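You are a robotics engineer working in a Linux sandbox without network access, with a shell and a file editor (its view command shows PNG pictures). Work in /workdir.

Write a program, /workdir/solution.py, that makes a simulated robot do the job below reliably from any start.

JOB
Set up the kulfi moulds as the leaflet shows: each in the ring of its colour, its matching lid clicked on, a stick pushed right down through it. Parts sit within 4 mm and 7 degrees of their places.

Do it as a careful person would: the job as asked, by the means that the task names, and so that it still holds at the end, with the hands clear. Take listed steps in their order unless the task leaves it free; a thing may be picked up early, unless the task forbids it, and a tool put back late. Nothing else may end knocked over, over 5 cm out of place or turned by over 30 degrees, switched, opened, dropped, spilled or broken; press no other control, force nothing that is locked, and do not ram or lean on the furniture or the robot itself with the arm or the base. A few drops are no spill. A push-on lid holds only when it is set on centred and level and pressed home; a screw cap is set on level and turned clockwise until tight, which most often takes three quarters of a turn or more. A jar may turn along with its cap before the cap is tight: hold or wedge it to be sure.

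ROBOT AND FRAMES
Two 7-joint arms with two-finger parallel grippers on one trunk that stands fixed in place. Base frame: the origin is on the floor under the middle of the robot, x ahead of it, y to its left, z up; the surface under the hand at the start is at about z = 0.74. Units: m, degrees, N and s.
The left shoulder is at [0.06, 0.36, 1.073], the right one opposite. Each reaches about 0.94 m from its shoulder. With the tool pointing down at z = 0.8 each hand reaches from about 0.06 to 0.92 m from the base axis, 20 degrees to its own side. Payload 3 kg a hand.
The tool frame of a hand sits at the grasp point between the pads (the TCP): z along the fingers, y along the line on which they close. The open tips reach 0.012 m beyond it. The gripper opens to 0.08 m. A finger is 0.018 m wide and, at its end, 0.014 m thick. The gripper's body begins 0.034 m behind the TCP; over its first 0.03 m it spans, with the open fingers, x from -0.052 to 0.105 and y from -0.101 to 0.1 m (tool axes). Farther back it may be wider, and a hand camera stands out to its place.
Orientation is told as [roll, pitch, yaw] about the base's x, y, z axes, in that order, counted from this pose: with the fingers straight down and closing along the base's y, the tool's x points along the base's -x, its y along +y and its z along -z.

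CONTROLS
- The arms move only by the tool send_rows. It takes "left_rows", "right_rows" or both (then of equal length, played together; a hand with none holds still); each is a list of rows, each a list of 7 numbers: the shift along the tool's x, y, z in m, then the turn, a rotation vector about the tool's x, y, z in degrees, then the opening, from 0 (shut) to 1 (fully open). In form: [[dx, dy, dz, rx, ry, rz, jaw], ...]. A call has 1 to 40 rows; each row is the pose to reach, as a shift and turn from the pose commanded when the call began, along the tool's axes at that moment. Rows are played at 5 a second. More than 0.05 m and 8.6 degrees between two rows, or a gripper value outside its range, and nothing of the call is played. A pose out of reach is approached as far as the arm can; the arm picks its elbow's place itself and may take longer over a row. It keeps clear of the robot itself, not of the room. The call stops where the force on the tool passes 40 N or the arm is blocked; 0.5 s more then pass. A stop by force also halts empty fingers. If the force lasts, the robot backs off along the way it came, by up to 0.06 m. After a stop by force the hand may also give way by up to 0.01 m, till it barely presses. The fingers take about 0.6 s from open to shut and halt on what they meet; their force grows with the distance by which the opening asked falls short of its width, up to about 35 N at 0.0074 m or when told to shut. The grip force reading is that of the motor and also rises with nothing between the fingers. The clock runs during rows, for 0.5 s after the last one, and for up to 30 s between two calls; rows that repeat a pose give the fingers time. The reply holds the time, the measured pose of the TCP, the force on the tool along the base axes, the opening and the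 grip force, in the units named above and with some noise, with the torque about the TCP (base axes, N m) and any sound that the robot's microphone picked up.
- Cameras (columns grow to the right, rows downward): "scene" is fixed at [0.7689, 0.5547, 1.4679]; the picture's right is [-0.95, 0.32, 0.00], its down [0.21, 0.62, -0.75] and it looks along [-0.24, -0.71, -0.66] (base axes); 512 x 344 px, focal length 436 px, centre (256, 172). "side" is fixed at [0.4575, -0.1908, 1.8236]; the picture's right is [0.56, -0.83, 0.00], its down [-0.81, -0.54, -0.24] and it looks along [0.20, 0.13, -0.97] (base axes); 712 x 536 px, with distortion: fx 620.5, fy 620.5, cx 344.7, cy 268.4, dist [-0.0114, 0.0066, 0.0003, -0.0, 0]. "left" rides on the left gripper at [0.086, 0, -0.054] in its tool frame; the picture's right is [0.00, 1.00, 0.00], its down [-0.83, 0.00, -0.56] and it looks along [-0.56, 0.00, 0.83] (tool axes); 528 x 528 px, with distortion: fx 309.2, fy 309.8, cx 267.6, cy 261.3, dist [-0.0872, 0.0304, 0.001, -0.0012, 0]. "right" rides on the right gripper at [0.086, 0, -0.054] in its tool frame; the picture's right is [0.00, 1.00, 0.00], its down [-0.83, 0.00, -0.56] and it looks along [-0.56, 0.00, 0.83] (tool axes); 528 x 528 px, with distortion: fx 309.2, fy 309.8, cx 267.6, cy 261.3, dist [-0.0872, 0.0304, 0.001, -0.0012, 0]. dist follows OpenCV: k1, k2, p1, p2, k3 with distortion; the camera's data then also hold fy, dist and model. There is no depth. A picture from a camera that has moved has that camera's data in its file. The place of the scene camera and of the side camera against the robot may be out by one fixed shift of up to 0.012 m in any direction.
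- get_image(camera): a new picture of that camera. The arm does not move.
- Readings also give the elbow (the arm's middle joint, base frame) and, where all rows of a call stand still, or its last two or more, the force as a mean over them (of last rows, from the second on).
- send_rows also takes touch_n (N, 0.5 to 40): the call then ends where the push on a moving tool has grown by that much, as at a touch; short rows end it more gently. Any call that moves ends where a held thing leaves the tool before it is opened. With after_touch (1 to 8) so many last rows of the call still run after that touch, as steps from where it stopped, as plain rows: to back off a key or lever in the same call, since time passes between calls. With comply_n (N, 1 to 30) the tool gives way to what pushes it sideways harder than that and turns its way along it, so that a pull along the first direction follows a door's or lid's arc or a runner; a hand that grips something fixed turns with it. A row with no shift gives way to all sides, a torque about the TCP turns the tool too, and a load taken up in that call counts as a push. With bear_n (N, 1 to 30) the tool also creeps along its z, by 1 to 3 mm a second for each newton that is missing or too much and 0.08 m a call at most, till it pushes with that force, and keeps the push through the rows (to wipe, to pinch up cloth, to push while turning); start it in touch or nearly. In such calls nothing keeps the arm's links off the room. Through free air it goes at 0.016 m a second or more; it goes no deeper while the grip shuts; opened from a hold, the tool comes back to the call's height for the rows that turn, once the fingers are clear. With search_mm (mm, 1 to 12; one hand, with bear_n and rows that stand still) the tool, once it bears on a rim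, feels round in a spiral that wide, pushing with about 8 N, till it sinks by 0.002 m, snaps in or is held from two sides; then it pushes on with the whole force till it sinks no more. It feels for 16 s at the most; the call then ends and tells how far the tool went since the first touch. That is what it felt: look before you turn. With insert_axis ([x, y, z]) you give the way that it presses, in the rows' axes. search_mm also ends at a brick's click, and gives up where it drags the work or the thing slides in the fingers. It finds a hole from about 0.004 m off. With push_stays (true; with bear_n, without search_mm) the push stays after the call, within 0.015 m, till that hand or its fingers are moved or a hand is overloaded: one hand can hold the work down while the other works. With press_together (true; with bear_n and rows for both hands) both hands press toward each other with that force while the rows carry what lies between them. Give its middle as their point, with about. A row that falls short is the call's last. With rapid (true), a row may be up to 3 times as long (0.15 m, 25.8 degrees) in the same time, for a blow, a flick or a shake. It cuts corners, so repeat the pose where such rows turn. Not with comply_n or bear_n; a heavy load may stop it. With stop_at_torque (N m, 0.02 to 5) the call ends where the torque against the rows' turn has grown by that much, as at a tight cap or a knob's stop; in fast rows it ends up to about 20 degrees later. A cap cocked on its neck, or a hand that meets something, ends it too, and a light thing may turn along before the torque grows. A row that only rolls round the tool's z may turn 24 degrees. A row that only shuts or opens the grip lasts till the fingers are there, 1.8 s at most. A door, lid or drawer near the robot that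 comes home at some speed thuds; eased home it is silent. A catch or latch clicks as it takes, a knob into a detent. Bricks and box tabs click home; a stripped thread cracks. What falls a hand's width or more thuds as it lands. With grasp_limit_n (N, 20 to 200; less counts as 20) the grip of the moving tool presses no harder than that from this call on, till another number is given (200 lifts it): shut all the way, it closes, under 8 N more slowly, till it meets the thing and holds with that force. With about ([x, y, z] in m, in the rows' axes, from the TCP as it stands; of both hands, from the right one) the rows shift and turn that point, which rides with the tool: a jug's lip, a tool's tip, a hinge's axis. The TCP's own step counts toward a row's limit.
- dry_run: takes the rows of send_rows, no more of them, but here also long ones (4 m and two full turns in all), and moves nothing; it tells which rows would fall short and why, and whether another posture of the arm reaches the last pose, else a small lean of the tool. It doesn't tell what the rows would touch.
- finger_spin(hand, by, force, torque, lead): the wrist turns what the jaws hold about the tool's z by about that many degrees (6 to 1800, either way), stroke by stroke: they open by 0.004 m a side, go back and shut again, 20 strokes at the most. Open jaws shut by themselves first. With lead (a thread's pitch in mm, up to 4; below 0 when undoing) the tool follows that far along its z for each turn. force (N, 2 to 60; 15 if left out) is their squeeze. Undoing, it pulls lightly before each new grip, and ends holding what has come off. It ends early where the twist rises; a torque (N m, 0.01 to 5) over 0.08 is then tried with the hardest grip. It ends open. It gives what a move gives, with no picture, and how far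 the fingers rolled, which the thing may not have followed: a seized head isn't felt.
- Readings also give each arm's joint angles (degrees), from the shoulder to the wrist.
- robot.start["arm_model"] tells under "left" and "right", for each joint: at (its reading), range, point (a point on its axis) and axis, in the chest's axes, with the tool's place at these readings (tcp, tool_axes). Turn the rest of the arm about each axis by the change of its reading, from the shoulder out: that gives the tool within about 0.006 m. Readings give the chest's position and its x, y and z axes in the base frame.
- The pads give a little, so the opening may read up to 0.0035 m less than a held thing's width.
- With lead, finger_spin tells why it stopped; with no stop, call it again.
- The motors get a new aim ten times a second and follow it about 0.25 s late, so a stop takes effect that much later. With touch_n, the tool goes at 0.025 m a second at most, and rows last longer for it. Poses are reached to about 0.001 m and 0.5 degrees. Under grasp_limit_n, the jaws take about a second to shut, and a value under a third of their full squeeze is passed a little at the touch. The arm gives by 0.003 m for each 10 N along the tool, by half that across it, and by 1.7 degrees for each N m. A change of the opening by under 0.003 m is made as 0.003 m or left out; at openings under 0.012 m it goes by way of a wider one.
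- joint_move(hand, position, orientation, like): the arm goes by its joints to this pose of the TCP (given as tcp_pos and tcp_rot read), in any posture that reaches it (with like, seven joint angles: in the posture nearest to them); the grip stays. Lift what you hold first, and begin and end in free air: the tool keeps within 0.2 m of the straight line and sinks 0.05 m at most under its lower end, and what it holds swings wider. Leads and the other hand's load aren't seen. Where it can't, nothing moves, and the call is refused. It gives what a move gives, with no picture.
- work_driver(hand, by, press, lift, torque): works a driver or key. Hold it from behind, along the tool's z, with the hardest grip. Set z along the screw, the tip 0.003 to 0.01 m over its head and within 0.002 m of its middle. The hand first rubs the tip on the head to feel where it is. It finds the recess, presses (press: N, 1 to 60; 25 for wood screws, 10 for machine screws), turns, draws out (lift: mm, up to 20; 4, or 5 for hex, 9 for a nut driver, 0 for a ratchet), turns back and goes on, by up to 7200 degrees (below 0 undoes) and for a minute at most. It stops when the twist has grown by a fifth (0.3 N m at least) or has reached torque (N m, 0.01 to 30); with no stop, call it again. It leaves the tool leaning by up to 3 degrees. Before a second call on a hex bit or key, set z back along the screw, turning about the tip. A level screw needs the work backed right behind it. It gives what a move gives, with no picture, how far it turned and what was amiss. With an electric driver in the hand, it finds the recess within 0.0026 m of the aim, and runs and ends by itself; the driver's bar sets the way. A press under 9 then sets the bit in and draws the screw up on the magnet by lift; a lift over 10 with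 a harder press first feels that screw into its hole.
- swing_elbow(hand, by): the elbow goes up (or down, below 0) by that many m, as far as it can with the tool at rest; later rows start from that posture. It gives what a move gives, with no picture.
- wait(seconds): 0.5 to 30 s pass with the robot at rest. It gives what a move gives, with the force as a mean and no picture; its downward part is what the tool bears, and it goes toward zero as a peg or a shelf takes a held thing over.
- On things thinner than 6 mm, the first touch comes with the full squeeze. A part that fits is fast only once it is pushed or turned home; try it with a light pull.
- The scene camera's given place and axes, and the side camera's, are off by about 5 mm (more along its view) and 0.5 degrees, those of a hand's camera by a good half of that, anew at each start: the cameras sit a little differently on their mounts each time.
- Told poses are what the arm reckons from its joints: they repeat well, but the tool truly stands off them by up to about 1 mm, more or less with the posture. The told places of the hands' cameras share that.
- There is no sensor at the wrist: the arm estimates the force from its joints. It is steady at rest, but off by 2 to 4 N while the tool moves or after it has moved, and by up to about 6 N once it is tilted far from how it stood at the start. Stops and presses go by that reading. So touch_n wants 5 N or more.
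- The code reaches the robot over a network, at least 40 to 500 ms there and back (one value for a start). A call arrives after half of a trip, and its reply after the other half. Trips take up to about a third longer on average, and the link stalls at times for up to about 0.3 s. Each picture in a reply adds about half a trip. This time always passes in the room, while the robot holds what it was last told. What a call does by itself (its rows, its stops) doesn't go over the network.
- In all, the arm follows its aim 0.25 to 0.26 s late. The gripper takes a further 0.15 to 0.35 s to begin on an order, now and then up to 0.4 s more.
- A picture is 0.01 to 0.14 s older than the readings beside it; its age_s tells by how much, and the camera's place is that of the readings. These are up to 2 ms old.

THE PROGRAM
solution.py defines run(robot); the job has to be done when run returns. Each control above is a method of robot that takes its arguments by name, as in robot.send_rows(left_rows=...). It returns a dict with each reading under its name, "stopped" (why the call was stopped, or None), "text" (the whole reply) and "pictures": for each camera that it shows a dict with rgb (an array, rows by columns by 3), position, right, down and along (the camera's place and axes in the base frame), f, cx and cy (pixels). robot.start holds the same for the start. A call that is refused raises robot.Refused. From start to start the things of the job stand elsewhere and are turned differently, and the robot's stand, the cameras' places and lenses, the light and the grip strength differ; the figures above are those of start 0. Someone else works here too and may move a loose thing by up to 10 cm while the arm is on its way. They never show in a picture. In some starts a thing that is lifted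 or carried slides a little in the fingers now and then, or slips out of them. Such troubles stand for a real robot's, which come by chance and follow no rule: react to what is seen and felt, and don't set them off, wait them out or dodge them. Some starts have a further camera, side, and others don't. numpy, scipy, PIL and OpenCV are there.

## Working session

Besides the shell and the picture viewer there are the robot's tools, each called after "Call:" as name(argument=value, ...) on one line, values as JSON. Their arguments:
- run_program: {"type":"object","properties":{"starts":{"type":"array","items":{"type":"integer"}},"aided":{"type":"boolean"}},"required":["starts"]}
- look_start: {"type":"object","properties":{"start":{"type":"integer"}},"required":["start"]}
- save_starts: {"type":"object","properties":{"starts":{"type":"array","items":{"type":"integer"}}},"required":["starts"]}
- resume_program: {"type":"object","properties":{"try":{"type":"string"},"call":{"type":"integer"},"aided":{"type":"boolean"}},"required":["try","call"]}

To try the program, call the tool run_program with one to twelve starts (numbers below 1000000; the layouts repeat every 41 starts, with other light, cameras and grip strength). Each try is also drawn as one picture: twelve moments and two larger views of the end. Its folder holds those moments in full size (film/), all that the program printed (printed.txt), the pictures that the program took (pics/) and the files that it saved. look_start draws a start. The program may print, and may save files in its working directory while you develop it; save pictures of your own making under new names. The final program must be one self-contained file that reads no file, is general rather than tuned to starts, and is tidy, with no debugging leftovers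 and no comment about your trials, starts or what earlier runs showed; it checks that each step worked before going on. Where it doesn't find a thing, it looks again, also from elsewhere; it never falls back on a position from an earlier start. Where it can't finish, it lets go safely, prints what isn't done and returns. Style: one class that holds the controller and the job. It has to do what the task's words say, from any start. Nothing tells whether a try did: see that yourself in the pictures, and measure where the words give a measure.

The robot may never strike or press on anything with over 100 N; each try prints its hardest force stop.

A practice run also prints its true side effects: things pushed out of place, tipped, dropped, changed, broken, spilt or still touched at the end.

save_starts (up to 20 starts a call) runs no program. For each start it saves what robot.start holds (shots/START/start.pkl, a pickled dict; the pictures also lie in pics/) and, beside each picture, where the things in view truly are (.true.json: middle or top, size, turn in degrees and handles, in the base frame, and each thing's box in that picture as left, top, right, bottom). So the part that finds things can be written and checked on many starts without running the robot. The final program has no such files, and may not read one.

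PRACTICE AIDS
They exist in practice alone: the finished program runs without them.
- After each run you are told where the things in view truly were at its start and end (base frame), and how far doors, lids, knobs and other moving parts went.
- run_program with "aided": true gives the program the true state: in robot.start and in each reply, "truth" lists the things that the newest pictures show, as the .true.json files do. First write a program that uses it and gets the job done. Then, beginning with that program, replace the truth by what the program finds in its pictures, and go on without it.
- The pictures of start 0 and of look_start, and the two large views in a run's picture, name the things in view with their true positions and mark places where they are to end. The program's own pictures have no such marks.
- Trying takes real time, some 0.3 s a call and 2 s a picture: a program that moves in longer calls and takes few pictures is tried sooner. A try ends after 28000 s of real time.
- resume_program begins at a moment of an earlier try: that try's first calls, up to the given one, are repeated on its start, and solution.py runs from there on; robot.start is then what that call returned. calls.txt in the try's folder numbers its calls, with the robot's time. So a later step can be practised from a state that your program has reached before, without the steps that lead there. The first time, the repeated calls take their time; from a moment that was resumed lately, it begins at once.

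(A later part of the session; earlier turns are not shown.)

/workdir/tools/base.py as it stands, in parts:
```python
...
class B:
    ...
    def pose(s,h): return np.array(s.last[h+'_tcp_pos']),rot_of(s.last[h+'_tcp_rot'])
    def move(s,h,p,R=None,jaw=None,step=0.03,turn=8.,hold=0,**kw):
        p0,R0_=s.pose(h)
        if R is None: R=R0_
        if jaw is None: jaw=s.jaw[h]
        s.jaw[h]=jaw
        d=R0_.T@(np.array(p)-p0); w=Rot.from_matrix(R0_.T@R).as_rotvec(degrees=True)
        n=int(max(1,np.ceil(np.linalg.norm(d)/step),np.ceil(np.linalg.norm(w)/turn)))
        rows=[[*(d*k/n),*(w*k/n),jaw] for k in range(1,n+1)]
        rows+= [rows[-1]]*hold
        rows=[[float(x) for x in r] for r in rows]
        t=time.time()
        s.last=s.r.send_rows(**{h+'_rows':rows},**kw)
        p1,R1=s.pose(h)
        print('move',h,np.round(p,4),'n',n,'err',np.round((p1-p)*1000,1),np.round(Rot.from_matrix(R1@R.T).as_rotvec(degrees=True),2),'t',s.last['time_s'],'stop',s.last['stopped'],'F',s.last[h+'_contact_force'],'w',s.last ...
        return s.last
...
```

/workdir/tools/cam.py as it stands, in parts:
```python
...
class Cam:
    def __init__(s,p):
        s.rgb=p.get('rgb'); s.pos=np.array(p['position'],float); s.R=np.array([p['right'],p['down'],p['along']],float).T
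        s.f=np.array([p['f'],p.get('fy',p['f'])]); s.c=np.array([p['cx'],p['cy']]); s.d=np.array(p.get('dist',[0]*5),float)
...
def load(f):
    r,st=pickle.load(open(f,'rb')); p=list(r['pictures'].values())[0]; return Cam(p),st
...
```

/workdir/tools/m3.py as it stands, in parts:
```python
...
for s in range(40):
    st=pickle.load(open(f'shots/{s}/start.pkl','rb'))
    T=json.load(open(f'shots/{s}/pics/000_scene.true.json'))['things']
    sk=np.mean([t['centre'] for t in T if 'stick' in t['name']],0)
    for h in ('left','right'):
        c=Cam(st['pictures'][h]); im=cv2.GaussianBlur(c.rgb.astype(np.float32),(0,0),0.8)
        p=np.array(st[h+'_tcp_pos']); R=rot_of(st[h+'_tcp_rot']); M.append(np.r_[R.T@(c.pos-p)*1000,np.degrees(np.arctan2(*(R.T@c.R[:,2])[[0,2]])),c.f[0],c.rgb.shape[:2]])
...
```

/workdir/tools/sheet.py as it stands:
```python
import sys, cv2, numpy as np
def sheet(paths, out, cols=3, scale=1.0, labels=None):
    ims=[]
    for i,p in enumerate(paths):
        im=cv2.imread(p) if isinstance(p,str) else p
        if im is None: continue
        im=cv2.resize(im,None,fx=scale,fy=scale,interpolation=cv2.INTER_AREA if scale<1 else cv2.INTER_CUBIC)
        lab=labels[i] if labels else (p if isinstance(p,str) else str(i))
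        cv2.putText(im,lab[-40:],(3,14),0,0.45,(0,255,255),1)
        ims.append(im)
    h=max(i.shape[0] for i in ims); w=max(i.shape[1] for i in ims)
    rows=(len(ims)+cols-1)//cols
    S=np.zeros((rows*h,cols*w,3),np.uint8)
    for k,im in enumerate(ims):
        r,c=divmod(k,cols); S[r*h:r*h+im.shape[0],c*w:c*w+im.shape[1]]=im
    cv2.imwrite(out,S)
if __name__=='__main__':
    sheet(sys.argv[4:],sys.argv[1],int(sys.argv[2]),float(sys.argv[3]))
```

```bash
mkdir -p /workdir/src; cd /workdir; cat > src/a_head.py <<'E'
"""Sets up the kulfi moulds: moulds into their rings, lids clicked on, sticks pushed down.

Parts are found by fitting their outlines to the hand cameras' pictures. A hand pose is
[x, y, z, yaw, tilt]: the fingers always close along a level line, and a tilt about that line
extends the reach. Lengths are in metres and angles in degrees.
"""
import itertools
from types import SimpleNamespace

import cv2
import numpy as np
from scipy.optimize import linear_sum_assignment
from scipy.spatial.transform import Rotation

HANDS = ("left", "right")
UP = np.array([0.0, 0.0, 1.0])
TOOL_DOWN = np.diag([-1.0, 1.0, -1.0])

TABLE = 0.74
BOARD = TABLE + 0.009
PLATE = BOARD + 0.049
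WORK_AREA = np.array([[0.30, -0.80], [1.00, 0.80]])

# The leaflet fills the far row of rings and then the near one, each from right to left.
RING_PITCH, RING_RADIUS = 0.068, 0.031
RING_SLOTS = RING_PITCH * np.array([[row, column] for row in (0.5, -0.5) for column in (-1, 0, 1)])
RACK_HALF_SIZE = (0.071, 0.109)

# pieces: convex solids of revolution as (radius, height) profiles; mouth: the opening's edge;
# seat: height of the foot once in the rack; width, opening, squeeze: how the part is gripped.
SHAPES = {
    "mould": SimpleNamespace(
        pieces=[[(0.0145, 0.0), (0.022, 0.066), (0.022, 0.075)]], mouth=(0.0205, 0.075),
        radius=0.022, length=0.075, seat=PLATE - 0.043, width=0.043, opening=0.064, squeeze=20),
    "lid": SimpleNamespace(
        pieces=[[(0.025, 0.0), (0.025, 0.0105), (0.024, 0.0118)], [(0.007, 0.0118), (0.007, 0.0253)]],
        mouth=(0.005, 0.0253),
        radius=0.025, length=0.0253, seat=PLATE + 0.0228, width=0.014, opening=0.036, squeeze=200),
    "stick": SimpleNamespace(
        pieces=[[(0.0025, 0.0), (0.0025, 0.125)]], mouth=None,
        radius=0.0025, length=0.125, seat=PLATE - 0.040, width=0.005, opening=0.022, squeeze=200),
}
LID_DISC = 0.0118
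HOLDER_HEIGHT = 0.025

# Hue range and least saturation, after balancing the picture on the wooden board.
HUES = {"purple": (-100, -38, 0.2), "pink": (-30, 14, 0.17), "red": (-6, 18, 0.35),
        "yellow": (37, 58, 0.57), "green": (70, 150, 0.26), "blue": (205, 245, 0.25),
        "bamboo": (24, 46, 0.36)}
COLOURS = [colour for colour in HUES if colour != "bamboo"]
WOOD_RGB = np.array([1.29, 1.0, 0.665])


def unit(vectors):
    return vectors / np.maximum(np.linalg.norm(vectors, axis=-1, keepdims=True), 1e-12)


def turned(rotation_vector):
    return cv2.Rodrigues(np.asarray(rotation_vector, float))[0]


def heading(yaw):
    """The level unit vector at a yaw."""
    return np.array([np.cos(np.radians(yaw)), np.sin(np.radians(yaw)), 0.0])


def tool_axes(pose):
    """The tool's axes as columns; a positive tilt swings the fingertips along the heading."""
    return turned(np.radians(pose[3]) * UP) @ turned([0.0, -np.radians(pose[4]), 0.0]) @ TOOL_DOWN


def raised(pose, by):
    return pose + [0.0, 0.0, by, 0.0, 0.0]


def lean(axis):
    """Degrees between an axis and the vertical."""
    return np.degrees(np.arccos(np.clip(axis[2], -1.0, 1.0)))


def circle(centre, axis, radius, count=48):
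    first = unit(np.cross(axis, [1.0, 0.0, 0.0] if abs(axis[0]) < 0.8 else UP))
    angles = np.linspace(0.0, 2.0 * np.pi, count, endpoint=False)[:, None]
    return centre + radius * (np.cos(angles) * first + np.sin(angles) * np.cross(axis, first))


def solid_points(kind, foot, axis, count=48):
    """Points on the edge circles of a part, one array for each convex piece."""
    return [np.vstack([circle(foot + height * axis, axis, radius, count) for radius, height in piece])
            for piece in SHAPES[kind].pieces]


def finger_boxes(opening):
    """Both fingers as (low, high) boxes in the tool frame."""
    half = opening / 2.0
    sections = [(0.009, 0.0, 0.0145, -0.007, 0.012), (0.0095, 0.006, 0.020, -0.016, -0.007),
                (0.0105, 0.008, 0.027, -0.040, -0.016)]
    return [((-x, side * (half + inner), top), (x, side * (half + outer), tip))
            for side in (-1, 1) for x, inner, outer, top, tip in sections]


def hand_points(opening):
    """Points on the fingers, body, cable box, camera and wrist, in the tool frame."""
    boxes = [(box, 0.005) for box in finger_boxes(opening)] + [
        (((-0.024, -0.103, -0.100), (0.024, 0.103, -0.034)), 0.010),
        (((-0.054, -0.020, -0.090), (-0.025, 0.020, -0.042)), 0.010),
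        (((0.068, -0.022, -0.085), (0.110, 0.022, -0.044)), 0.010),
        (((0.025, -0.008, -0.070), (0.070, 0.008, -0.062)), 0.010),
        (((-0.090, -0.090, -0.115), (0.090, 0.090, -0.115)), 0.020)]
    points = []
    for (low, high), spacing in boxes:
        ticks = [np.linspace(a, b, int(np.ceil(abs(b - a) / spacing)) + 1) for a, b in zip(low, high)]
        grid = np.array(list(itertools.product(*ticks)))
        points.append(grid[np.isclose(grid[:, 0], low[0]) | np.isclose(grid[:, 0], high[0])
                           | np.isclose(grid[:, 2], high[2])])
    return np.vstack(points)


def column_gaps(points, columns):
    """Signed distance from each point to the nearest of some rounded upright boxes.

    A column is [x, y, yaw, half length, half width, corner radius, top].
    """
    x, y, yaw, half_length, half_width, radius, top = np.array(columns).T
    dx, dy = points[:, 0, None] - x, points[:, 1, None] - y
    cos, sin = np.cos(np.radians(yaw)), np.sin(np.radians(yaw))
    beside = np.hypot(np.maximum(np.abs(dx * cos + dy * sin) - half_length, 0.0),
                      np.maximum(np.abs(dy * cos - dx * sin) - half_width, 0.0)) - radius
    above = points[:, 2, None] - top
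    outside = np.hypot(np.maximum(beside, 0.0), np.maximum(above, 0.0))
    return (outside + np.minimum(np.maximum(beside, above), 0.0)).min(axis=1)


def project(view, points):
    """Pixel places of points in the base frame."""
    local = (points - view.position) @ view.axes
    depth = np.maximum(local[..., 2], 1e-3)
    x, y = np.clip(local[..., 0] / depth, -2.0, 2.0), np.clip(local[..., 1] / depth, -2.0, 2.0)
    k1, k2, p1, p2, k3 = view.distortion
    r2 = x * x + y * y
    gain = 1.0 + r2 * (k1 + r2 * (k2 + r2 * k3))
    return view.centre + view.focal * np.stack([x * gain + 2 * p1 * x * y + p2 * (r2 + 2 * x * x),
                                                y * gain + p1 * (r2 + 2 * y * y) + 2 * p2 * x * y], -1)


def on_plane(view, pixel, height):
    """Where a pixel's ray meets the level plane at a height."""
    flat = ((np.asarray(pixel, float) - view.centre) / view.focal).reshape(1, 1, 2)
    ray = view.axes @ np.append(cv2.undistortPoints(flat, np.eye(3), view.distortion), 1.0)
    return view.position + ray * (height - view.position[2]) / min(ray[2], -1e-3)


def sample(image, pixels, outside=0.0):
    """Interpolates an image at an array of pixel places."""
    grid = np.atleast_2d(pixels).astype(np.float32)
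    grid = grid.reshape(grid.shape[0], -1, 2)
    values = cv2.remap(image, grid, None, cv2.INTER_LINEAR, borderValue=outside)
    return values.reshape(pixels.shape[:-1] + image.shape[2:])


def painted(view, solids, grow=0):
    """A mask of the picture's pixels that some convex point sets cover."""
    mask = np.zeros(view.hidden.shape, np.uint8)
    for points in solids:
        if ((points - view.position) @ view.axes[:, 2]).min() > 0.01:
            hull = cv2.convexHull(np.round(project(view, points) * 8).astype(np.int32))
            cv2.fillConvexPoly(mask, hull, 1, shift=3)
    if grow:
        mask = cv2.dilate(mask, cv2.getStructuringElement(cv2.MORPH_ELLIPSE, (2 * grow + 1,) * 2))
    return mask.astype(np.float32)


def loop_normals(pixels):
    """Outward normals along a closed convex curve in a picture."""
    tangents = np.roll(pixels, -1, axis=0) - np.roll(pixels, 1, axis=0)
    normals = unit(tangents[:, ::-1] * [1.0, -1.0])
    return normals * np.sign(((pixels - pixels.mean(axis=0)) * normals).sum())


def outline(view, kind, foot, axis):
    """Points on a part's silhouette, and their outward normals in the picture."""
    solids = solid_points(kind, foot, axis)
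    hulls = [solid[cv2.convexHull(project(view, solid).astype(np.float32), returnPoints=False).ravel()]
             for solid in solids]
    spacing, least = (5.0, 0.25) if kind == "stick" else (3.5, 0.0)
    points, normals = [], []
    for hull in hulls:
        ends = np.vstack([hull, hull[:1]])
        steps = np.maximum(np.linalg.norm(np.diff(project(view, ends), axis=0), axis=1) / spacing, least)
        along = np.concatenate([[0.0], np.cumsum(steps)])
        at = np.linspace(0.0, along[-1], int(np.clip(along[-1], 12, 200)), endpoint=False)
        loop = np.stack([np.interp(at, along, ends[:, i]) for i in range(3)], axis=1)
        pixels = project(view, loop)
        shown = np.ones(len(loop), bool)
        for other in hulls:
            if other is not hull:
                shown &= sample(painted(view, [other]), pixels) < 0.1
        points.append(loop[shown])
        normals.append(loop_normals(pixels)[shown])
    return np.vstack(points), np.vstack(normals)


def find_edges(view, pixels, normals, reach, colour):
    """Seeks along each normal the edge where a colour ends, or with no colour where dark ends.

    Returns how far along the normals the edges lie, and how sure each one is.
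    """
    offsets = np.arange(-reach - 2.5, reach + 2.6, 0.5)
    lines = pixels[:, None] + offsets[:, None] * normals[:, None]
    profile = sample(view.features, lines)
    change = profile[:, 4:] - profile[:, :-4]
    strength = np.linalg.norm(change, axis=2) if colour else np.maximum(1.5 * change[..., 2], 0.0)
    score = strength[:, 2:-2] * np.exp(-0.5 * (offsets[4:-4] / reach) ** 2)
    if colour:
        inside = sample(view.masks[colour], lines)
        floor = 0.5 if colour == "bamboo" else 0.2
        score *= floor + np.clip(inside[:, :-8] - inside[:, 8:], 0.0, 1.0)
    around = score.argmax(axis=1)[:, None] + np.arange(5)
    peak = np.take_along_axis(strength, around, axis=1)
    mass = np.maximum(peak - 0.6 * peak.max(axis=1, keepdims=True), 1e-6)
    shift = (mass * offsets[2:-2][around]).sum(axis=1) / mass.sum(axis=1)
    crest = np.maximum(peak[:, 0], peak[:, 4]) < peak.max(axis=1)
    return shift, np.clip((peak[:, 2] - 2.0) / 10.0, 0.0, 1.0) * crest


def fit_edges(marks, spread, reaches):
    """Fits a model's parameters to edges in pictures, by robust Gauss-Newton steps.

    marks(x) lists groups (view, normals, colour, pixels), where pixels(x) places the group's
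    marks in the view. spread is each parameter's expected size. Returns the parameters and the
    share of the visible marks that lie on an edge.
    """
    spread = np.asarray(spread, float)
    x, support = np.zeros(len(spread)), 0.0
    for reach in reaches:
        slopes, shifts, weights = [], [], []
        for view, normals, colour, pixels in marks(x):
            at = pixels(x)
            shown = sample(view.hidden, at, outside=1.0) < 0.1
            if shown.any():
                shift, weight = find_edges(view, at[shown], normals[shown], reach, colour)
                slope = [((pixels(x + 1e-3 * step) - at) * normals).sum(axis=1) for step in np.diag(spread)]
                slopes.append(1e3 * np.array(slope).T[shown])
                shifts.append(shift)
                weights.append(weight)
        if sum(map(len, shifts)) < 10:
            return x, 0.0
        slopes, shifts, weights = np.vstack(slopes), np.concatenate(shifts), np.concatenate(weights)
        step = np.zeros(len(x))
        for scale in np.geomspace(reach, max(0.5, reach / 6.0), 6):
            trust = weights / (1.0 + ((shifts - slopes @ step) / scale) ** 2) ** 2
            step = np.linalg.solve(slopes.T @ (trust[:, None] * slopes) + np.eye(len(x)),
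                                   slopes.T @ (trust * shifts) - x / spread)
        x = x + step * spread
        support = np.mean((np.abs(shifts - slopes @ step) < 1.0) & (weights > 0.15))
    return x, support


E
cat > src/b_see.py <<'E'
class KulfiJob:
    """The robot's controller, what it knows of the scene, and the job."""

    def __init__(self, robot):
        self.robot = robot
        self.reading = robot.start
        self.arms = {hand: self.describe_arm(hand) for hand in HANDS}
        self.balance = {}
        self.rack = None
        self.order = []
        self.holder = None
        self.parts = []

    def describe_arm(self, hand):
        """The arm's dimensions from its model, and the state kept for its hand."""
        model = self.robot.start["arm_model"][hand]
        points, tcp = np.array(model["point"]), np.array(model["tcp"])
        along = np.array(model["tool_axes"][2])
        wrist = tcp - points[5]
        position, axes = self.measured(hand)
        return SimpleNamespace(
            shoulder=points[1] + self.robot.start["chest position"],
            span=np.linalg.norm(points[3] - points[1]) + np.linalg.norm(points[4] - points[3]),
            length=wrist @ along, offset=np.linalg.norm(np.cross(wrist, along)),
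            side=1.0 if hand == "left" else -1.0, roll_range=model["range"][6],
            aim=(position, axes), yaw=0.0, opening=0.08, held=None,
            mounts=[], camera_error=np.zeros(6))

    # ---------------------------------------------------------------- pictures

    def look(self, camera):
        return self.make_view(camera, self.robot.get_image(camera=camera)["pictures"][camera])

    def make_view(self, camera, picture):
        """Prepares a picture: colour masks, edge features, hidden pixels and the camera's pose."""
        image = cv2.GaussianBlur(picture["rgb"].astype(np.float32), (0, 0), 0.7)
        image = (image * self.white_balance(camera, image)).astype(np.float32)
        hue, saturation, value = cv2.split(cv2.cvtColor(image, cv2.COLOR_RGB2HSV))
        hue = (hue + 105.0) % 360.0 - 105.0
        masks = {colour: (hue > low) & (hue < high) & (saturation > least) & (value > 8)
                 for colour, (low, high, least) in HUES.items()}
        reddish = hue + 40.0 * saturation > 25.0
        masks["red"] &= reddish
        masks["pink"] &= ~reddish
        red, green, blue = cv2.split(image)
        hidden = np.ones(hue.shape, np.float32)
        hidden[5:-5, 5:-5] = 0.0
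        view = SimpleNamespace(
            told=(np.array(picture["position"], float),
                  np.array([picture["right"], picture["down"], picture["along"]], float).T),
            focal=np.array([picture["f"], picture.get("fy", picture["f"])]),
            centre=np.array([picture["cx"], picture["cy"]]),
            distortion=np.array(picture.get("dist", np.zeros(5)), float),
            masks={colour: mask.astype(np.float32) for colour, mask in masks.items()},
            features=cv2.merge([red - green, green - blue, (red + green + blue) / 4.5])
            * np.float32(110.0 / np.median(value)),
            hidden=hidden)
        view.position, view.axes = view.told
        if camera in HANDS:
            self.mount_view(camera, view)
        return view

    def white_balance(self, camera, image):
        """Channel gains that give the board its usual colour, taken once for each camera."""
        if camera not in self.balance:
            hue, saturation, _ = cv2.split(cv2.cvtColor(image, cv2.COLOR_RGB2HSV))
            wood = image[(hue > 18) & (hue < 40) & (saturation > 0.3) & (saturation < 0.66)]
            if len(wood) < 0.03 * hue.size:
                return np.ones(3)
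            self.balance[camera] = WOOD_RGB / np.median(wood / wood[:, 1:2], axis=0)
        return self.balance[camera]

    def mount_view(self, hand, view):
        """Gives a hand camera's view its corrected pose and the tool's, and hides the fingers."""
        arm = self.arms[hand]
        position, axes = self.measured(hand)
        arm.mounts.append(np.column_stack([axes.T @ view.axes, axes.T @ (view.position - position)]))
        mount = np.mean(arm.mounts, axis=0)
        view.tool = view.axes @ mount[:, :3].T
        view.tcp = view.position - view.tool @ mount[:, 3]
        view.position, view.axes = self.true_camera(view, arm.camera_error)
        corners = [np.array(list(itertools.product(*zip(*box))))
                   for box in finger_boxes(self.reading[hand + "_grip_width"])]
        corners.append(np.array(list(itertools.product((-0.02, 0.02), (-0.1, 0.1), (-0.06, -0.036)))))
        fingers = painted(view, [view.tcp + box @ view.tool.T for box in corners], grow=3)
        view.hidden = np.maximum(view.hidden, fingers)

    @staticmethod
    def true_camera(view, error):
        position, axes = view.told
        return position + axes @ error[:3], axes @ turned(error[3:])

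    @staticmethod
    def without(view, parts):
        """The view with the pixels that some parts cover hidden as well."""
        solids = [solid for part in parts for solid in solid_points(part.kind, part.foot, part.axis, 16)]
        return SimpleNamespace(**{**vars(view), "hidden": np.maximum(view.hidden, painted(view, solids, 2))})

    # ---------------------------------------------------------------- the rack

    @staticmethod
    def ring_centres(rack):
        """The six rings' centres for a rack pose [x, y, yaw]."""
        return (np.append(rack[:2], PLATE) + RING_SLOTS[:, :1] * heading(rack[2])
                + RING_SLOTS[:, 1:] * heading(rack[2] + 90.0))

    def seat(self, kind, colour):
        """Where the foot of a part belongs."""
        return np.append(self.ring_centres(self.rack)[self.order.index(colour), :2], SHAPES[kind].seat)

    def spot_rack(self, views):
        """Seeks the grid of six coloured rings, and reads each ring's colour."""
        cell = 0.003
        xs, ys = (np.arange(low, high, cell) for low, high in WORK_AREA.T)
        plane = np.stack(np.broadcast_arrays(xs[:, None], ys, PLATE), axis=-1)
        distance = cell * np.hypot(*np.mgrid[-12:13, -12:13])
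        band, hole = np.abs(distance - 0.026) < 0.004, distance < 0.016
        kernel = (band / band.sum() - hole / hole.sum()).astype(np.float32)
        ringness = np.zeros((len(COLOURS),) + plane.shape[:2], np.float32)
        for view in views:
            pixels = project(view, plane)
            for layer, colour in zip(ringness, COLOURS):
                np.maximum(layer, cv2.filter2D(sample(view.masks[colour], pixels), -1, kernel), out=layer)
        any_ring, best = ringness.max(axis=0), (0.0, None, None)
        for yaw in np.arange(-90.0, 90.0, 3.0):
            slots = np.round(self.ring_centres([0.0, 0.0, yaw])[:, :2] / cell).astype(int)
            total = sum(np.roll(any_ring, -slot, axis=(0, 1)) for slot in slots) / len(slots)
            i, j = np.unravel_index(total.argmax(), total.shape)
            if total[i, j] > best[0]:
                best = (total[i, j], np.array([xs[i], ys[j], yaw]), slots + [i, j])
        if best[0] < 0.45:
            return False
        self.rack = best[1]
        if not self.order:
            shares = ringness[:, best[2][:, 0], best[2][:, 1]].T
            self.order = [COLOURS[k] for k in linear_sum_assignment(shares, maximize=True)[1]]
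        return True

    def fit_rack(self, views, reaches, camera_error=None):
        """Refines the rack's pose on the rings' edges; given a camera error, refines that too."""
        centre = np.append(self.rack[:2], PLATE)
        rings = [circle(ring, UP, RING_RADIUS, 40) for ring in self.ring_centres(self.rack)]

        def pixels(view, ring, x):
            if camera_error is not None:
                view.position, view.axes = self.true_camera(view, camera_error + x[5:])
            return project(view, centre + [x[0], x[1], 0.0] + (ring - centre) @ turned(x[2:5]).T)

        def marks(x):
            return [(view, loop_normals(pixels(view, ring, x)), colour,
                     lambda x, view=view, ring=ring: pixels(view, ring, x))
                    for view in views for ring, colour in zip(rings, self.order)]

        spread = [0.01, 0.01, 0.0003, 0.0003, 0.05] + [0.003] * 3 + [0.005] * 3
        x, support = fit_edges(marks, spread[:5] if camera_error is None else spread, reaches)
        if support < 0.45:
            return False
        self.rack = self.rack + [x[0], x[1], np.degrees(x[4])]
        if camera_error is not None:
            camera_error += x[5:]
            for view in views:
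                view.position, view.axes = self.true_camera(view, camera_error)
        return True

    # ---------------------------------------------------------------- the parts

    @staticmethod
    def fit_part(views, part, shifts, turns=(), pivot=None, reaches=(8, 4, 2, 2), lowest=-1.0):
        """Fits a part's outline, letting it shift along and turn about the given vectors.

        Each vector's length is the expected size of that change. Marks under the height lowest
        are left out. Returns the fitted copy, with the share of its outline that was seen.
        """
        shape = SHAPES[part.kind]
        pivot = part.foot if pivot is None else pivot
        twists = np.array([np.append(shift, np.zeros(3)) for shift in shifts]
                          + [np.append(np.zeros(3), turn) for turn in turns])

        def motion(x):
            twist = x @ twists
            return pivot + twist[:3], turned(twist[3:])

        def placed(x):
            origin, turn = motion(x)
            return origin + turn @ (part.foot - pivot), turn @ part.axis

        def group(view, x, points, normals, colour):
            origin, turn = motion(x)
            keep = points[:, 2] > lowest
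            local = (points[keep] - origin) @ turn
            return view, normals[keep], colour, lambda y: project(view, motion(y)[0] + local @ motion(y)[1].T)

        def marks(x):
            foot, axis = placed(x)
            groups = []
            for view in views:
                groups.append(group(view, x, *outline(view, part.kind, foot, axis), part.colour))
                if shape.mouth:
                    middle = foot + shape.mouth[1] * axis
                    mouth, eye = circle(middle, axis, shape.mouth[0]), unit(view.position - middle)
                    near = (mouth - middle) @ eye > -0.2 * shape.mouth[0]
                    if eye @ axis > 0.25:
                        groups.append(group(view, x, mouth[near], loop_normals(project(view, mouth))[near], None))
            return [found for found in groups if len(found[1])]

        x, support = fit_edges(marks, np.ones(len(twists)), reaches)
        foot, axis = placed(x)
        return SimpleNamespace(**{**vars(part), "foot": foot, "axis": axis, "support": support})

    def unexplained(self, view, part):
        """The view with what is known to share a part's colour, or to stand before it, hidden."""
        distance = np.linalg.norm(part.foot[:2] - view.position[:2])
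        others = [other for other in self.parts if other.name != part.name and other.state != "lost"
                  and (other.state == "held" or other.colour == part.colour and other.state == "set"
                       or other.kind != "stick" and 0.03 < np.linalg.norm(other.foot[:2] - part.foot[:2])
                       and np.linalg.norm(other.foot[:2] - view.position[:2]) < distance)]
        view = self.without(view, others)
        if part.colour in self.order:
            ring = circle(np.append(self.seat("mould", part.colour)[:2], PLATE), UP, RING_RADIUS + 0.002)
            view.hidden = np.maximum(view.hidden, painted(view, [ring], 2))
        return view

    @staticmethod
    def template(view, part):
        """Masks of the visible pixels inside a part's outline and just around it."""
        solids = solid_points(part.kind, part.foot, part.axis, 24)
        inside = painted(view, solids)
        grow = int(np.clip(0.12 * np.sqrt(inside.sum()), 3, 9))
        return inside, painted(view, solids, grow) - painted(view, solids, 1)

    def likeness(self, view, part):
        """How well a part's colour fills just its outline, and how much of the outline shows."""
        inside, around = self.template(view, part)
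        shown, mask = 1.0 - view.hidden, view.masks[part.colour]
        hull = cv2.convexHull(project(view, np.vstack(solid_points(part.kind, part.foot, part.axis, 12)))
                              .astype(np.float32))
        seen = (inside * shown).sum()
        if seen < 40 or (around * shown).sum() < 10:
            return 0.0, 0.0
        fill = (mask * inside * shown).sum() / seen
        spill = (mask * around * shown).sum() / (around * shown).sum()
        return fill - 1.5 * spill, min(1.0, seen / cv2.contourArea(hull))

    def slide_onto_colour(self, view, part):
        """Shifts a supposed part over its surface to where its colour best fills its outline."""
        inside, around = self.template(view, part)
        x, y, width, height = cv2.boundingRect((inside + around).astype(np.uint8))
        if inside.sum() < 30 or around.sum() < 10:
            return
        kernel = (inside / inside.sum() - 0.7 * around / around.sum())[y:y + height, x:x + width]
        pad = max(width, height) // 2
        mask = np.pad(np.where(view.hidden > 0, 0.4, view.masks[part.colour]).astype(np.float32), pad,
                      constant_values=0.4)
        scores = cv2.matchTemplate(mask[y:y + height + 2 * pad, x:x + width + 2 * pad],
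                                   kernel.astype(np.float32), cv2.TM_CCORR)
        middle = part.foot + part.axis * SHAPES[part.kind].length / 2.0
        shift = np.array(cv2.minMaxLoc(scores)[3]) - pad
        part.foot = part.foot + on_plane(view, project(view, middle) + shift, middle[2]) - middle

    def candidates(self, view, part):
        """Poses in which a mould or lid would explain one of the view's patches of its colour."""
        mask = cv2.morphologyEx(view.masks[part.colour] * (1.0 - view.hidden), cv2.MORPH_OPEN, np.ones((3, 3)))
        _, _, stats, centres = cv2.connectedComponentsWithStats(mask.astype(np.uint8))
        half = SHAPES[part.kind].length / 2.0
        for blob in 1 + np.argsort(-stats[1:, cv2.CC_STAT_AREA])[:5]:
            middle = on_plane(view, centres[blob], BOARD + half)
            scale = view.focal[0] / np.linalg.norm(middle - view.position)
            if (np.all((WORK_AREA[0] < middle[:2]) & (middle[:2] < WORK_AREA[1]))
                    and 4e-4 < stats[blob, cv2.CC_STAT_AREA] / scale ** 2 < 1e-2):
                guess = SimpleNamespace(**{**vars(part), "foot": middle - half * UP, "axis": UP})
                for _ in range(2):
                    self.slide_onto_colour(view, guess)
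                yield guess

    def locate(self, views, part):
        """Seeks a loose mould or lid in some views; where it is found, notes its pose."""
        best, best_score = None, 0.62
        blank = SimpleNamespace(**{**vars(part), "foot": np.append(views[0].position[:2], BOARD)})
        for view in views:
            for guess in self.candidates(self.unexplained(view, blank), part):
                rates = np.array([self.likeness(self.unexplained(other, guess), guess) for other in views])
                weights = np.where(rates[:, 1] > 0.45, rates[:, 1], 0.0)
                score = rates[:, 0] @ weights / (weights.sum() + 0.1)
                if score > best_score:
                    best, best_score = guess, score
        if best is None:
            return False
        best = self.fit_part([self.without(view, self.held_parts()) for view in views], best,
                             np.diag([0.01, 0.01, 0.0005]))
        if best.support < 0.4:
            return False
        part.foot, part.axis, part.state = best.foot, best.axis, "loose"
        return True

    def held_parts(self):
        return [part for part in self.parts if part.state == "held"]

    def spot_sticks(self, views):
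        """The upright sticks that several views agree on: thin bamboo-coloured lines."""
        cell, shape = 0.002, SHAPES["stick"]
        xs, ys = (np.arange(middle - 0.35, middle + 0.35, cell) for middle in self.rack[:2])
        votes, voters = np.zeros((len(xs), len(ys))), np.zeros((len(xs), len(ys)))
        for view in views:
            mask = cv2.morphologyEx(view.masks["bamboo"], cv2.MORPH_CLOSE, np.ones((3, 3)))
            wide = cv2.morphologyEx(mask, cv2.MORPH_OPEN, cv2.getStructuringElement(cv2.MORPH_ELLIPSE, (17, 17)))
            unknown = np.maximum(wide, view.hidden)
            for height, sign in [(h, 1.0) for h in np.linspace(0.55, 0.96, 6)] + [(1.06, -1.0), (1.12, -1.0)]:
                level = np.stack(np.broadcast_arrays(xs[:, None], ys, BOARD + height * shape.length), axis=-1)
                pixels = project(view, level)
                shown = 1.0 - sample(unknown, pixels, outside=1.0)
                votes += sign * shown * sample(mask, pixels)
                voters += shown * (sign > 0)
        score, sticks = cv2.GaussianBlur(votes / (voters + 4.0), (0, 0), 0.7), []
        while len(sticks) < len(COLOURS) and score.max() > 0.3:
            i, j = np.unravel_index(score.argmax(), score.shape)
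            score[np.hypot(xs[:, None] - xs[i], ys - ys[j]) < 0.028] = 0.0
            guess = SimpleNamespace(name=f"stick {len(sticks) + 1}", kind="stick", colour="bamboo",
                                    foot=np.array([xs[i], ys[j], BOARD]), axis=UP, state="loose")
            stick = self.fit_stick(views, guess, 0.003)
            if stick.support > 0.35:
                sticks.append(stick)
        return sticks

    def fit_stick(self, views, stick, spread):
        """Fits a stick that stands in its holder, where it may lean a little."""
        return self.fit_part(views, stick, spread * np.eye(3)[:2], 0.008 * np.eye(3)[:2],
                             stick.foot + 0.1 * stick.axis, (4, 3, 2, 2), BOARD + HOLDER_HEIGHT + 0.005)

E
cat > tools/t1.py <<'E'
import sys,pickle,json,time
src=open('src/a_head.py').read()+open('src/b_see.py').read()+'''
    def measured(self, hand):
        axes = Rotation.from_euler("xyz", self.reading[hand + "_tcp_rot"], degrees=True).as_matrix()
        return np.array(self.reading[hand + "_tcp_pos"]), axes @ TOOL_DOWN
'''
exec(src)
out={}
for s in range(40):
    st=pickle.load(open(f'shots/{s}/start.pkl','rb')); T=json.load(open(f'shots/{s}/pics/000_scene.true.json'))['things']
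    t0=time.time()
    job=KulfiJob(SimpleNamespace(start=st))
    views=[job.make_view(h,st['pictures'][h]) for h in HANDS]
    ok=job.spot_rack(views); sk=np.mean([t['centre'] for t in T if 'stick' in t['name']],0)
    if not ok: print(s,'no rack'); continue
    line=f"{s} rack {np.round((job.rack[:2]-sk[:2]+[0.15,0])*1000)} {job.rack[2]} {''.join(c[:2] for c in job.order)} "
    job.parts=[SimpleNamespace(name=f'{c} {k}',kind=k,colour=c,state='lost',foot=None,axis=UP) for k in ('mould','lid') for c in job.order]
    tr={t['name'].replace('mould lid','lid'):t for t in T}
    for rep in range(2):
        for p in job.parts:
            if p.state=='lost': job.locate(views,p)
    for p in job.parts:
        if p.state=='lost': line+=f' [{p.name} LOST]'
        elif p.name in tr: line+=' %.0f'%(1000*np.linalg.norm(p.foot[:2]-tr[p.name]['centre'][:2]))
        else: line+=' '+str(np.round(p.foot[:2]-job.rack[:2],2))
    t1=time.time()
    sticks=job.spot_sticks(views)
    S=np.array([t['centre'] for t in T if 'stick' in t['name']])
    line+=' sticks '+' '.join('%.0f'%(1000*np.linalg.norm(S[:,:2]-(k.foot+0.06*k.axis)[:2],axis=1).min()) for k in sticks)
    print(line,'%.1f %.1f'%(t1-t0,time.time()-t1))
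    out[s]=dict(rack=np.r_[sk[0]-0.15,sk[1],0],parts={p.name:(np.array(tr[p.name]['centre'][:2]) if p.name in tr else (p.foot[:2] if p.foot is not None else None)) for p in job.parts},sticks=S[:,:2])
pickle.dump(out,open('tools/layouts.pkl','wb'))
E
python3 tools/t1.py
```

```text
0 rack [ 0. -1.] 0.0 gryerepupibl  2 3 4 3 2 2 3 4 3 [ 0.05 -0.33] [ 0.19 -0.3 ] 2 sticks 27 3 5 12 11 5 0.9 0.1
1 rack [3. 3.] 0.0 gryerepupibl  6 5 4 [purple mould LOST] 6 531 3 4 4 [ 0.02 -0.33] [ 0.1  -0.33] [blue lid LOST] sticks 5 4 5 28 6 5 0.9 0.1
2 rack [-1. -3.] 0.0 gryerepupibl  3 5 4 [purple mould LOST] 5 [blue mould LOST] 513 1 2 [ 0.04 -0.32] [pink lid LOST] [blue lid LOST] sticks 1 34 5 28 38 7 1.0 0.2
3 rack [ 6. -2.] 0.0 gryerepupibl  1 1 [red mould LOST] [purple mould LOST] 1 [blue mould LOST] 6 7 6 [ 0.05 -0.28] [ 0.17 -0.31] 5 sticks 4 4 32 4 4 3 1.0 0.1
4 rack [1. 2.] 3.0 gryerepupibl  2 1 2 1 2 2 5 189 4 [ 0.04 -0.28] [ 0.16 -0.3 ] 4 sticks 4 4 31 30 31 29 0.8 0.1
5 rack [-2. -4.] 0.0 gryerepupibl  5 5 [red mould LOST] [purple mould LOST] 5 5 3 [yellow lid LOST] 4 [ 0.06 -0.27] [ 0.17 -0.25] 5 sticks 11 7 5 7 24 30 0.9 0.1
6 rack [0. 3.] 0.0 gryerepupibl  [green mould LOST] 4 463 [purple mould LOST] 2 [blue mould LOST] 3 5 457 [ 0.04 -0.27] [ 0.19 -0.27] 2 sticks 2 2 35 25 3 2 0.9 0.1
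7 rack [3. 0.] 0.0 gryerepupibl  470 1 2 2 1 1 [green lid LOST] 2 3 [ 0.02 -0.31] [ 0.12 -0.33] 3 sticks 4 4 3 29 26 2 1.1 0.1
8 rack [ 1. -3.] 0.0 gryerepupibl  [green mould LOST] 2 503 [purple mould LOST] 1 527 2 3 [red lid LOST] [ 0.04 -0.34] [ 0.14 -0.33] [blue lid LOST] sticks 4 3 3 3 3 32 0.9 0.1
9 rack [-3. -2.] -3.0 gryerepupibl  3 3 [red mould LOST] [purple mould LOST] 3 [blue mould LOST] 8 [yellow lid LOST] 6 [purple lid LOST] [ 0.16 -0.29] 5 sticks 4 5 4 34 4 38 1.0 0.1
10 rack [-5. -5.] 0.0 gryerepupibl  4 4 7 [purple mould LOST] 4 5 6 8 4 [ 0.06 -0.3 ] [ 0.16 -0.29] 4 sticks 4 4 37 15 16 4 0.8 0.1
11 rack [3. 5.] 0.0 gryerepupibl  [green mould LOST] 3 4 [purple mould LOST] [pink mould LOST] [blue mould LOST] [green lid LOST] 6 6 [0.08 0.21] [ 0.14 -0.28] 6 sticks 5 6 6 6 6 6 1.1 0.1
12 rack [1. 4.] 0.0 gryerepupibl  [green mould LOST] 1 2 [purple mould LOST] 1 [blue mould LOST] 4 5 2 [purple lid LOST] [ 0.16 -0.31] 3 sticks 3 3 7 2 2 30 1.0 0.1
13 rack [-2.  2.] 0.0 gryerepupibl  3 4 458 [purple mould LOST] 2 4 2 2 [red lid LOST] [ 0.04 -0.28] [ 0.18 -0.3 ] 2 sticks 6 7 6 5 125 3 0.9 0.1
14 rack [3. 0.] 0.0 gryerepupibl  4 2 3 [purple mould LOST] 3 [blue mould LOST] 3 4 3 [ 0.06 -0.34] [ 0.17 -0.29] [blue lid LOST] sticks 3 3 6 4 34 4 1.0 0.1
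15 rack [-2.  5.] 0.0 gryerepupibl  3 3 4 [purple mould LOST] 2 [blue mould LOST] 3 4 2 [ 0.03 -0.27] [ 0.18 -0.32] 2 sticks 3 10 4 13 27 36 0.9 0.1
16 rack [-3. -3.] 0.0 gryerepupibl  462 1 2 426 1 [blue mould LOST] [green lid LOST] 4 5 [purple lid LOST] [ 0.2  -0.31] [blue lid LOST] sticks 2 3 2 37 28 7 1.0 0.1
17 rack [ 2. -2.] 0.0 gryerepupibl  4 1 5 2 2 5 5 4 5 [ 0.03 -0.32] [ 0.16 -0.34] 4 sticks 5 7 6 4 6 24 0.9 0.1
18 rack [ 3. -1.] 0.0 gryerepupibl  4 3 3 3 4 [blue mould LOST] 5 6 4 [ 0.04 -0.35] [ 0.16 -0.33] 4 sticks 1 5 5 15 2 9 0.9 0.1
19 rack [ 0. -2.] 0.0 gryerepupibl  [green mould LOST] 4 2 [purple mould LOST] 5 [blue mould LOST] 1 0 2 [ 0.06 -0.27] [ 0.15 -0.29] 2 sticks 1 1 0 2 7 6 0.9 0.1
20 rack [ 0. -3.] 0.0 gryerepupibl  1 1 2 [purple mould LOST] 0 2 3 3 1 [ 0.07 -0.34] [ 0.19 -0.31] 1 sticks 2 2 2 7 7 2 0.9 0.1
21 rack [ 0. -1.] 0.0 gryerepupibl  2 4 3 [purple mould LOST] 3 [blue mould LOST] 2 2 2 [ 0.05 -0.29] [ 0.15 -0.24] 2 sticks 3 4 3 3 3 28 1.0 0.1
22 rack [0. 0.] 0.0 gryerepupibl  1 1 1 [purple mould LOST] 1 [blue mould LOST] 2 3 3 [purple lid LOST] [ 0.18 -0.31] 2 sticks 2 29 1 1 25 1 1.3 0.1
23 rack [ 1. -4.] 0.0 gryerepupibl  3 5 5 5 4 4 2 3 2 [ 0.05 -0.31] [ 0.16 -0.28] 2 sticks 26 5 6 27 8 6 1.1 0.2
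24 rack [-2. -4.] 0.0 gryerepupibl  3 2 4 [purple mould LOST] 3 [blue mould LOST] 2 4 1 [ 0.06 -0.26] [pink lid LOST] 1 sticks 10 11 10 9 23 15 1.1 0.1
25 rack [1. 2.] 0.0 gryerepupibl  [green mould LOST] [yellow mould LOST] [red mould LOST] [purple mould LOST] 3 [blue mould LOST] 3 4 3 [ 0.04 -0.32] [ 0.16 -0.31] 2 sticks 2 38 1 4 28 33 1.0 0.1
26 rack [ 1. -1.] 0.0 gryerepupibl  1 1 1 [purple mould LOST] [pink mould LOST] [blue mould LOST] 0 2 2 [ 0.05 -0.28] [ 0.18 -0.32] 1 sticks 1 12 5 16 28 33 0.8 0.1
27 rack [-3.  3.] 0.0 gryerepupibl  [green mould LOST] 5 [red mould LOST] [purple mould LOST] 4 540 3 4 3 [purple lid LOST] [ 0.12 -0.32] [blue lid LOST] sticks 7 7 23 4 4 25 1.1 0.1
28 rack [3. 3.] 0.0 gryerepupibl  1 1 2 2 1 1 2 4 1 [ 0.04 -0.28] [ 0.16 -0.33] 1 sticks 26 9 10 6 9 38 0.9 0.1
29 rack [-1. -3.] 0.0 gryerepupibl  1 1 3 [purple mould LOST] 1 [blue mould LOST] 3 3 2 [ 0.04 -0.28] [ 0.16 -0.35] 3 sticks 1 0 6 11 20 11 1.0 0.1
30 rack [-2. -1.] 0.0 gryerepupibl  2 2 1 1 2 2 1 3 1 [ 0.05 -0.3 ] [ 0.14 -0.34] 1 sticks 2 6 14 47 28 26 0.9 0.1
31 rack [-1.  4.] 0.0 gryerepupibl  3 2 [red mould LOST] [purple mould LOST] [pink mould LOST] [blue mould LOST] 1 2 2 [ 0.06 -0.33] [ 0.17 -0.27] 1 sticks 4 2 5 2 32 31 0.9 0.1
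32 rack [0. 1.] 0.0 gryerepupibl  1 1 1 1 1 587 2 1 2 [ 0.1  -0.31] [ 0.19 -0.31] [blue lid LOST] sticks 2 1 2 3 7 6 0.9 0.1
33 rack [ 3. -2.] 0.0 gryerepupibl  [green mould LOST] 4 480 [purple mould LOST] 3 [blue mould LOST] [green lid LOST] [yellow lid LOST] [red lid LOST] [0.07 0.26] [ 0.15 -0.33] 1 sticks 4 5 4 4 4 33 1.1 0.1
34 rack [ 1. -6.] 0.0 gryerepupibl  2 2 4 [purple mould LOST] 2 2 4 6 3 [ 0.04 -0.28] [ 0.14 -0.3 ] 3 sticks 4 4 2 9 7 34 1.0 0.1
35 rack [ 1. -2.] 0.0 gryerepupibl  2 3 3 2 2 2 1 2 1 [ 0.04 -0.28] [ 0.12 -0.3 ] 1 sticks 1 1 10 2 2 26 0.9 0.1
36 rack [-2. -1.] 0.0 gryerepupibl  4 3 2 [purple mould LOST] [pink mould LOST] [blue mould LOST] 4 4 5 [ 0.04 -0.28] [ 0.12 -0.32] 6 sticks 6 3 5 6 6 24 0.9 0.1
37 rack [-3.  1.] 0.0 gryerepupibl  520 3 3 3 3 [blue mould LOST] [green lid LOST] 2 3 [ 0.05 -0.27] [ 0.19 -0.31] 3 sticks 3 3 3 3 3 3 1.0 0.1
38 rack [0. 3.] 0.0 gryerepupibl  3 2 4 [purple mould LOST] 3 [blue mould LOST] 2 1 3 [ 0.02 -0.32] [pink lid LOST] 3 sticks 5 6 5 6 5 303 1.0 0.1
39 rack [4. 2.] 0.0 gryerepupibl  [green mould LOST] 2 0 [purple mould LOST] [pink mould LOST] [blue mould LOST] 4 [yellow lid LOST] 4 [ 0.04 -0.35] [ 0.17 -0.28] 5 sticks 2 1 0 32 34 56 1.0 0.1
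```

```bash
cd /workdir; cat > tools/vis.py <<'E'
import numpy as np, cv2
PAL=dict(purple=(150,60,200),pink=(255,160,200),red=(230,30,30),yellow=(255,230,0),green=(30,180,50),blue=(40,90,255),bamboo=(110,80,40))
def maskimg(v):
    im=np.zeros(v.hidden.shape+(3,),np.uint8)
    for c in ['bamboo']+[c for c in PAL if c!='bamboo']: im[v.masks[c]>0.5]=PAL[c]
    im[v.hidden>0.5]=im[v.hidden>0.5]//2+60
    return im
E
cat > tools/t2.py <<'E'
import sys,pickle,json,time
sys.path.insert(0,'tools')
from vis import *
from sheet import sheet
exec(open('tools/t1.py').read().split('out={}')[0])
ims=[];lab=[]
for s in (2,25,31,33):
    st=pickle.load(open(f'shots/{s}/start.pkl','rb'))
    job=KulfiJob(SimpleNamespace(start=st))
    for h in HANDS:
        v=job.make_view(h,st['pictures'][h]); ims+=[st['pictures'][h]['rgb'][...,::-1].copy(),maskimg(v)[...,::-1].copy()]; lab+=[f'{s} {h}']*2
sheet(ims,'view/a.png',4,0.85,lab)
E
python3 tools/t2.py
```

```text
(no output)
```

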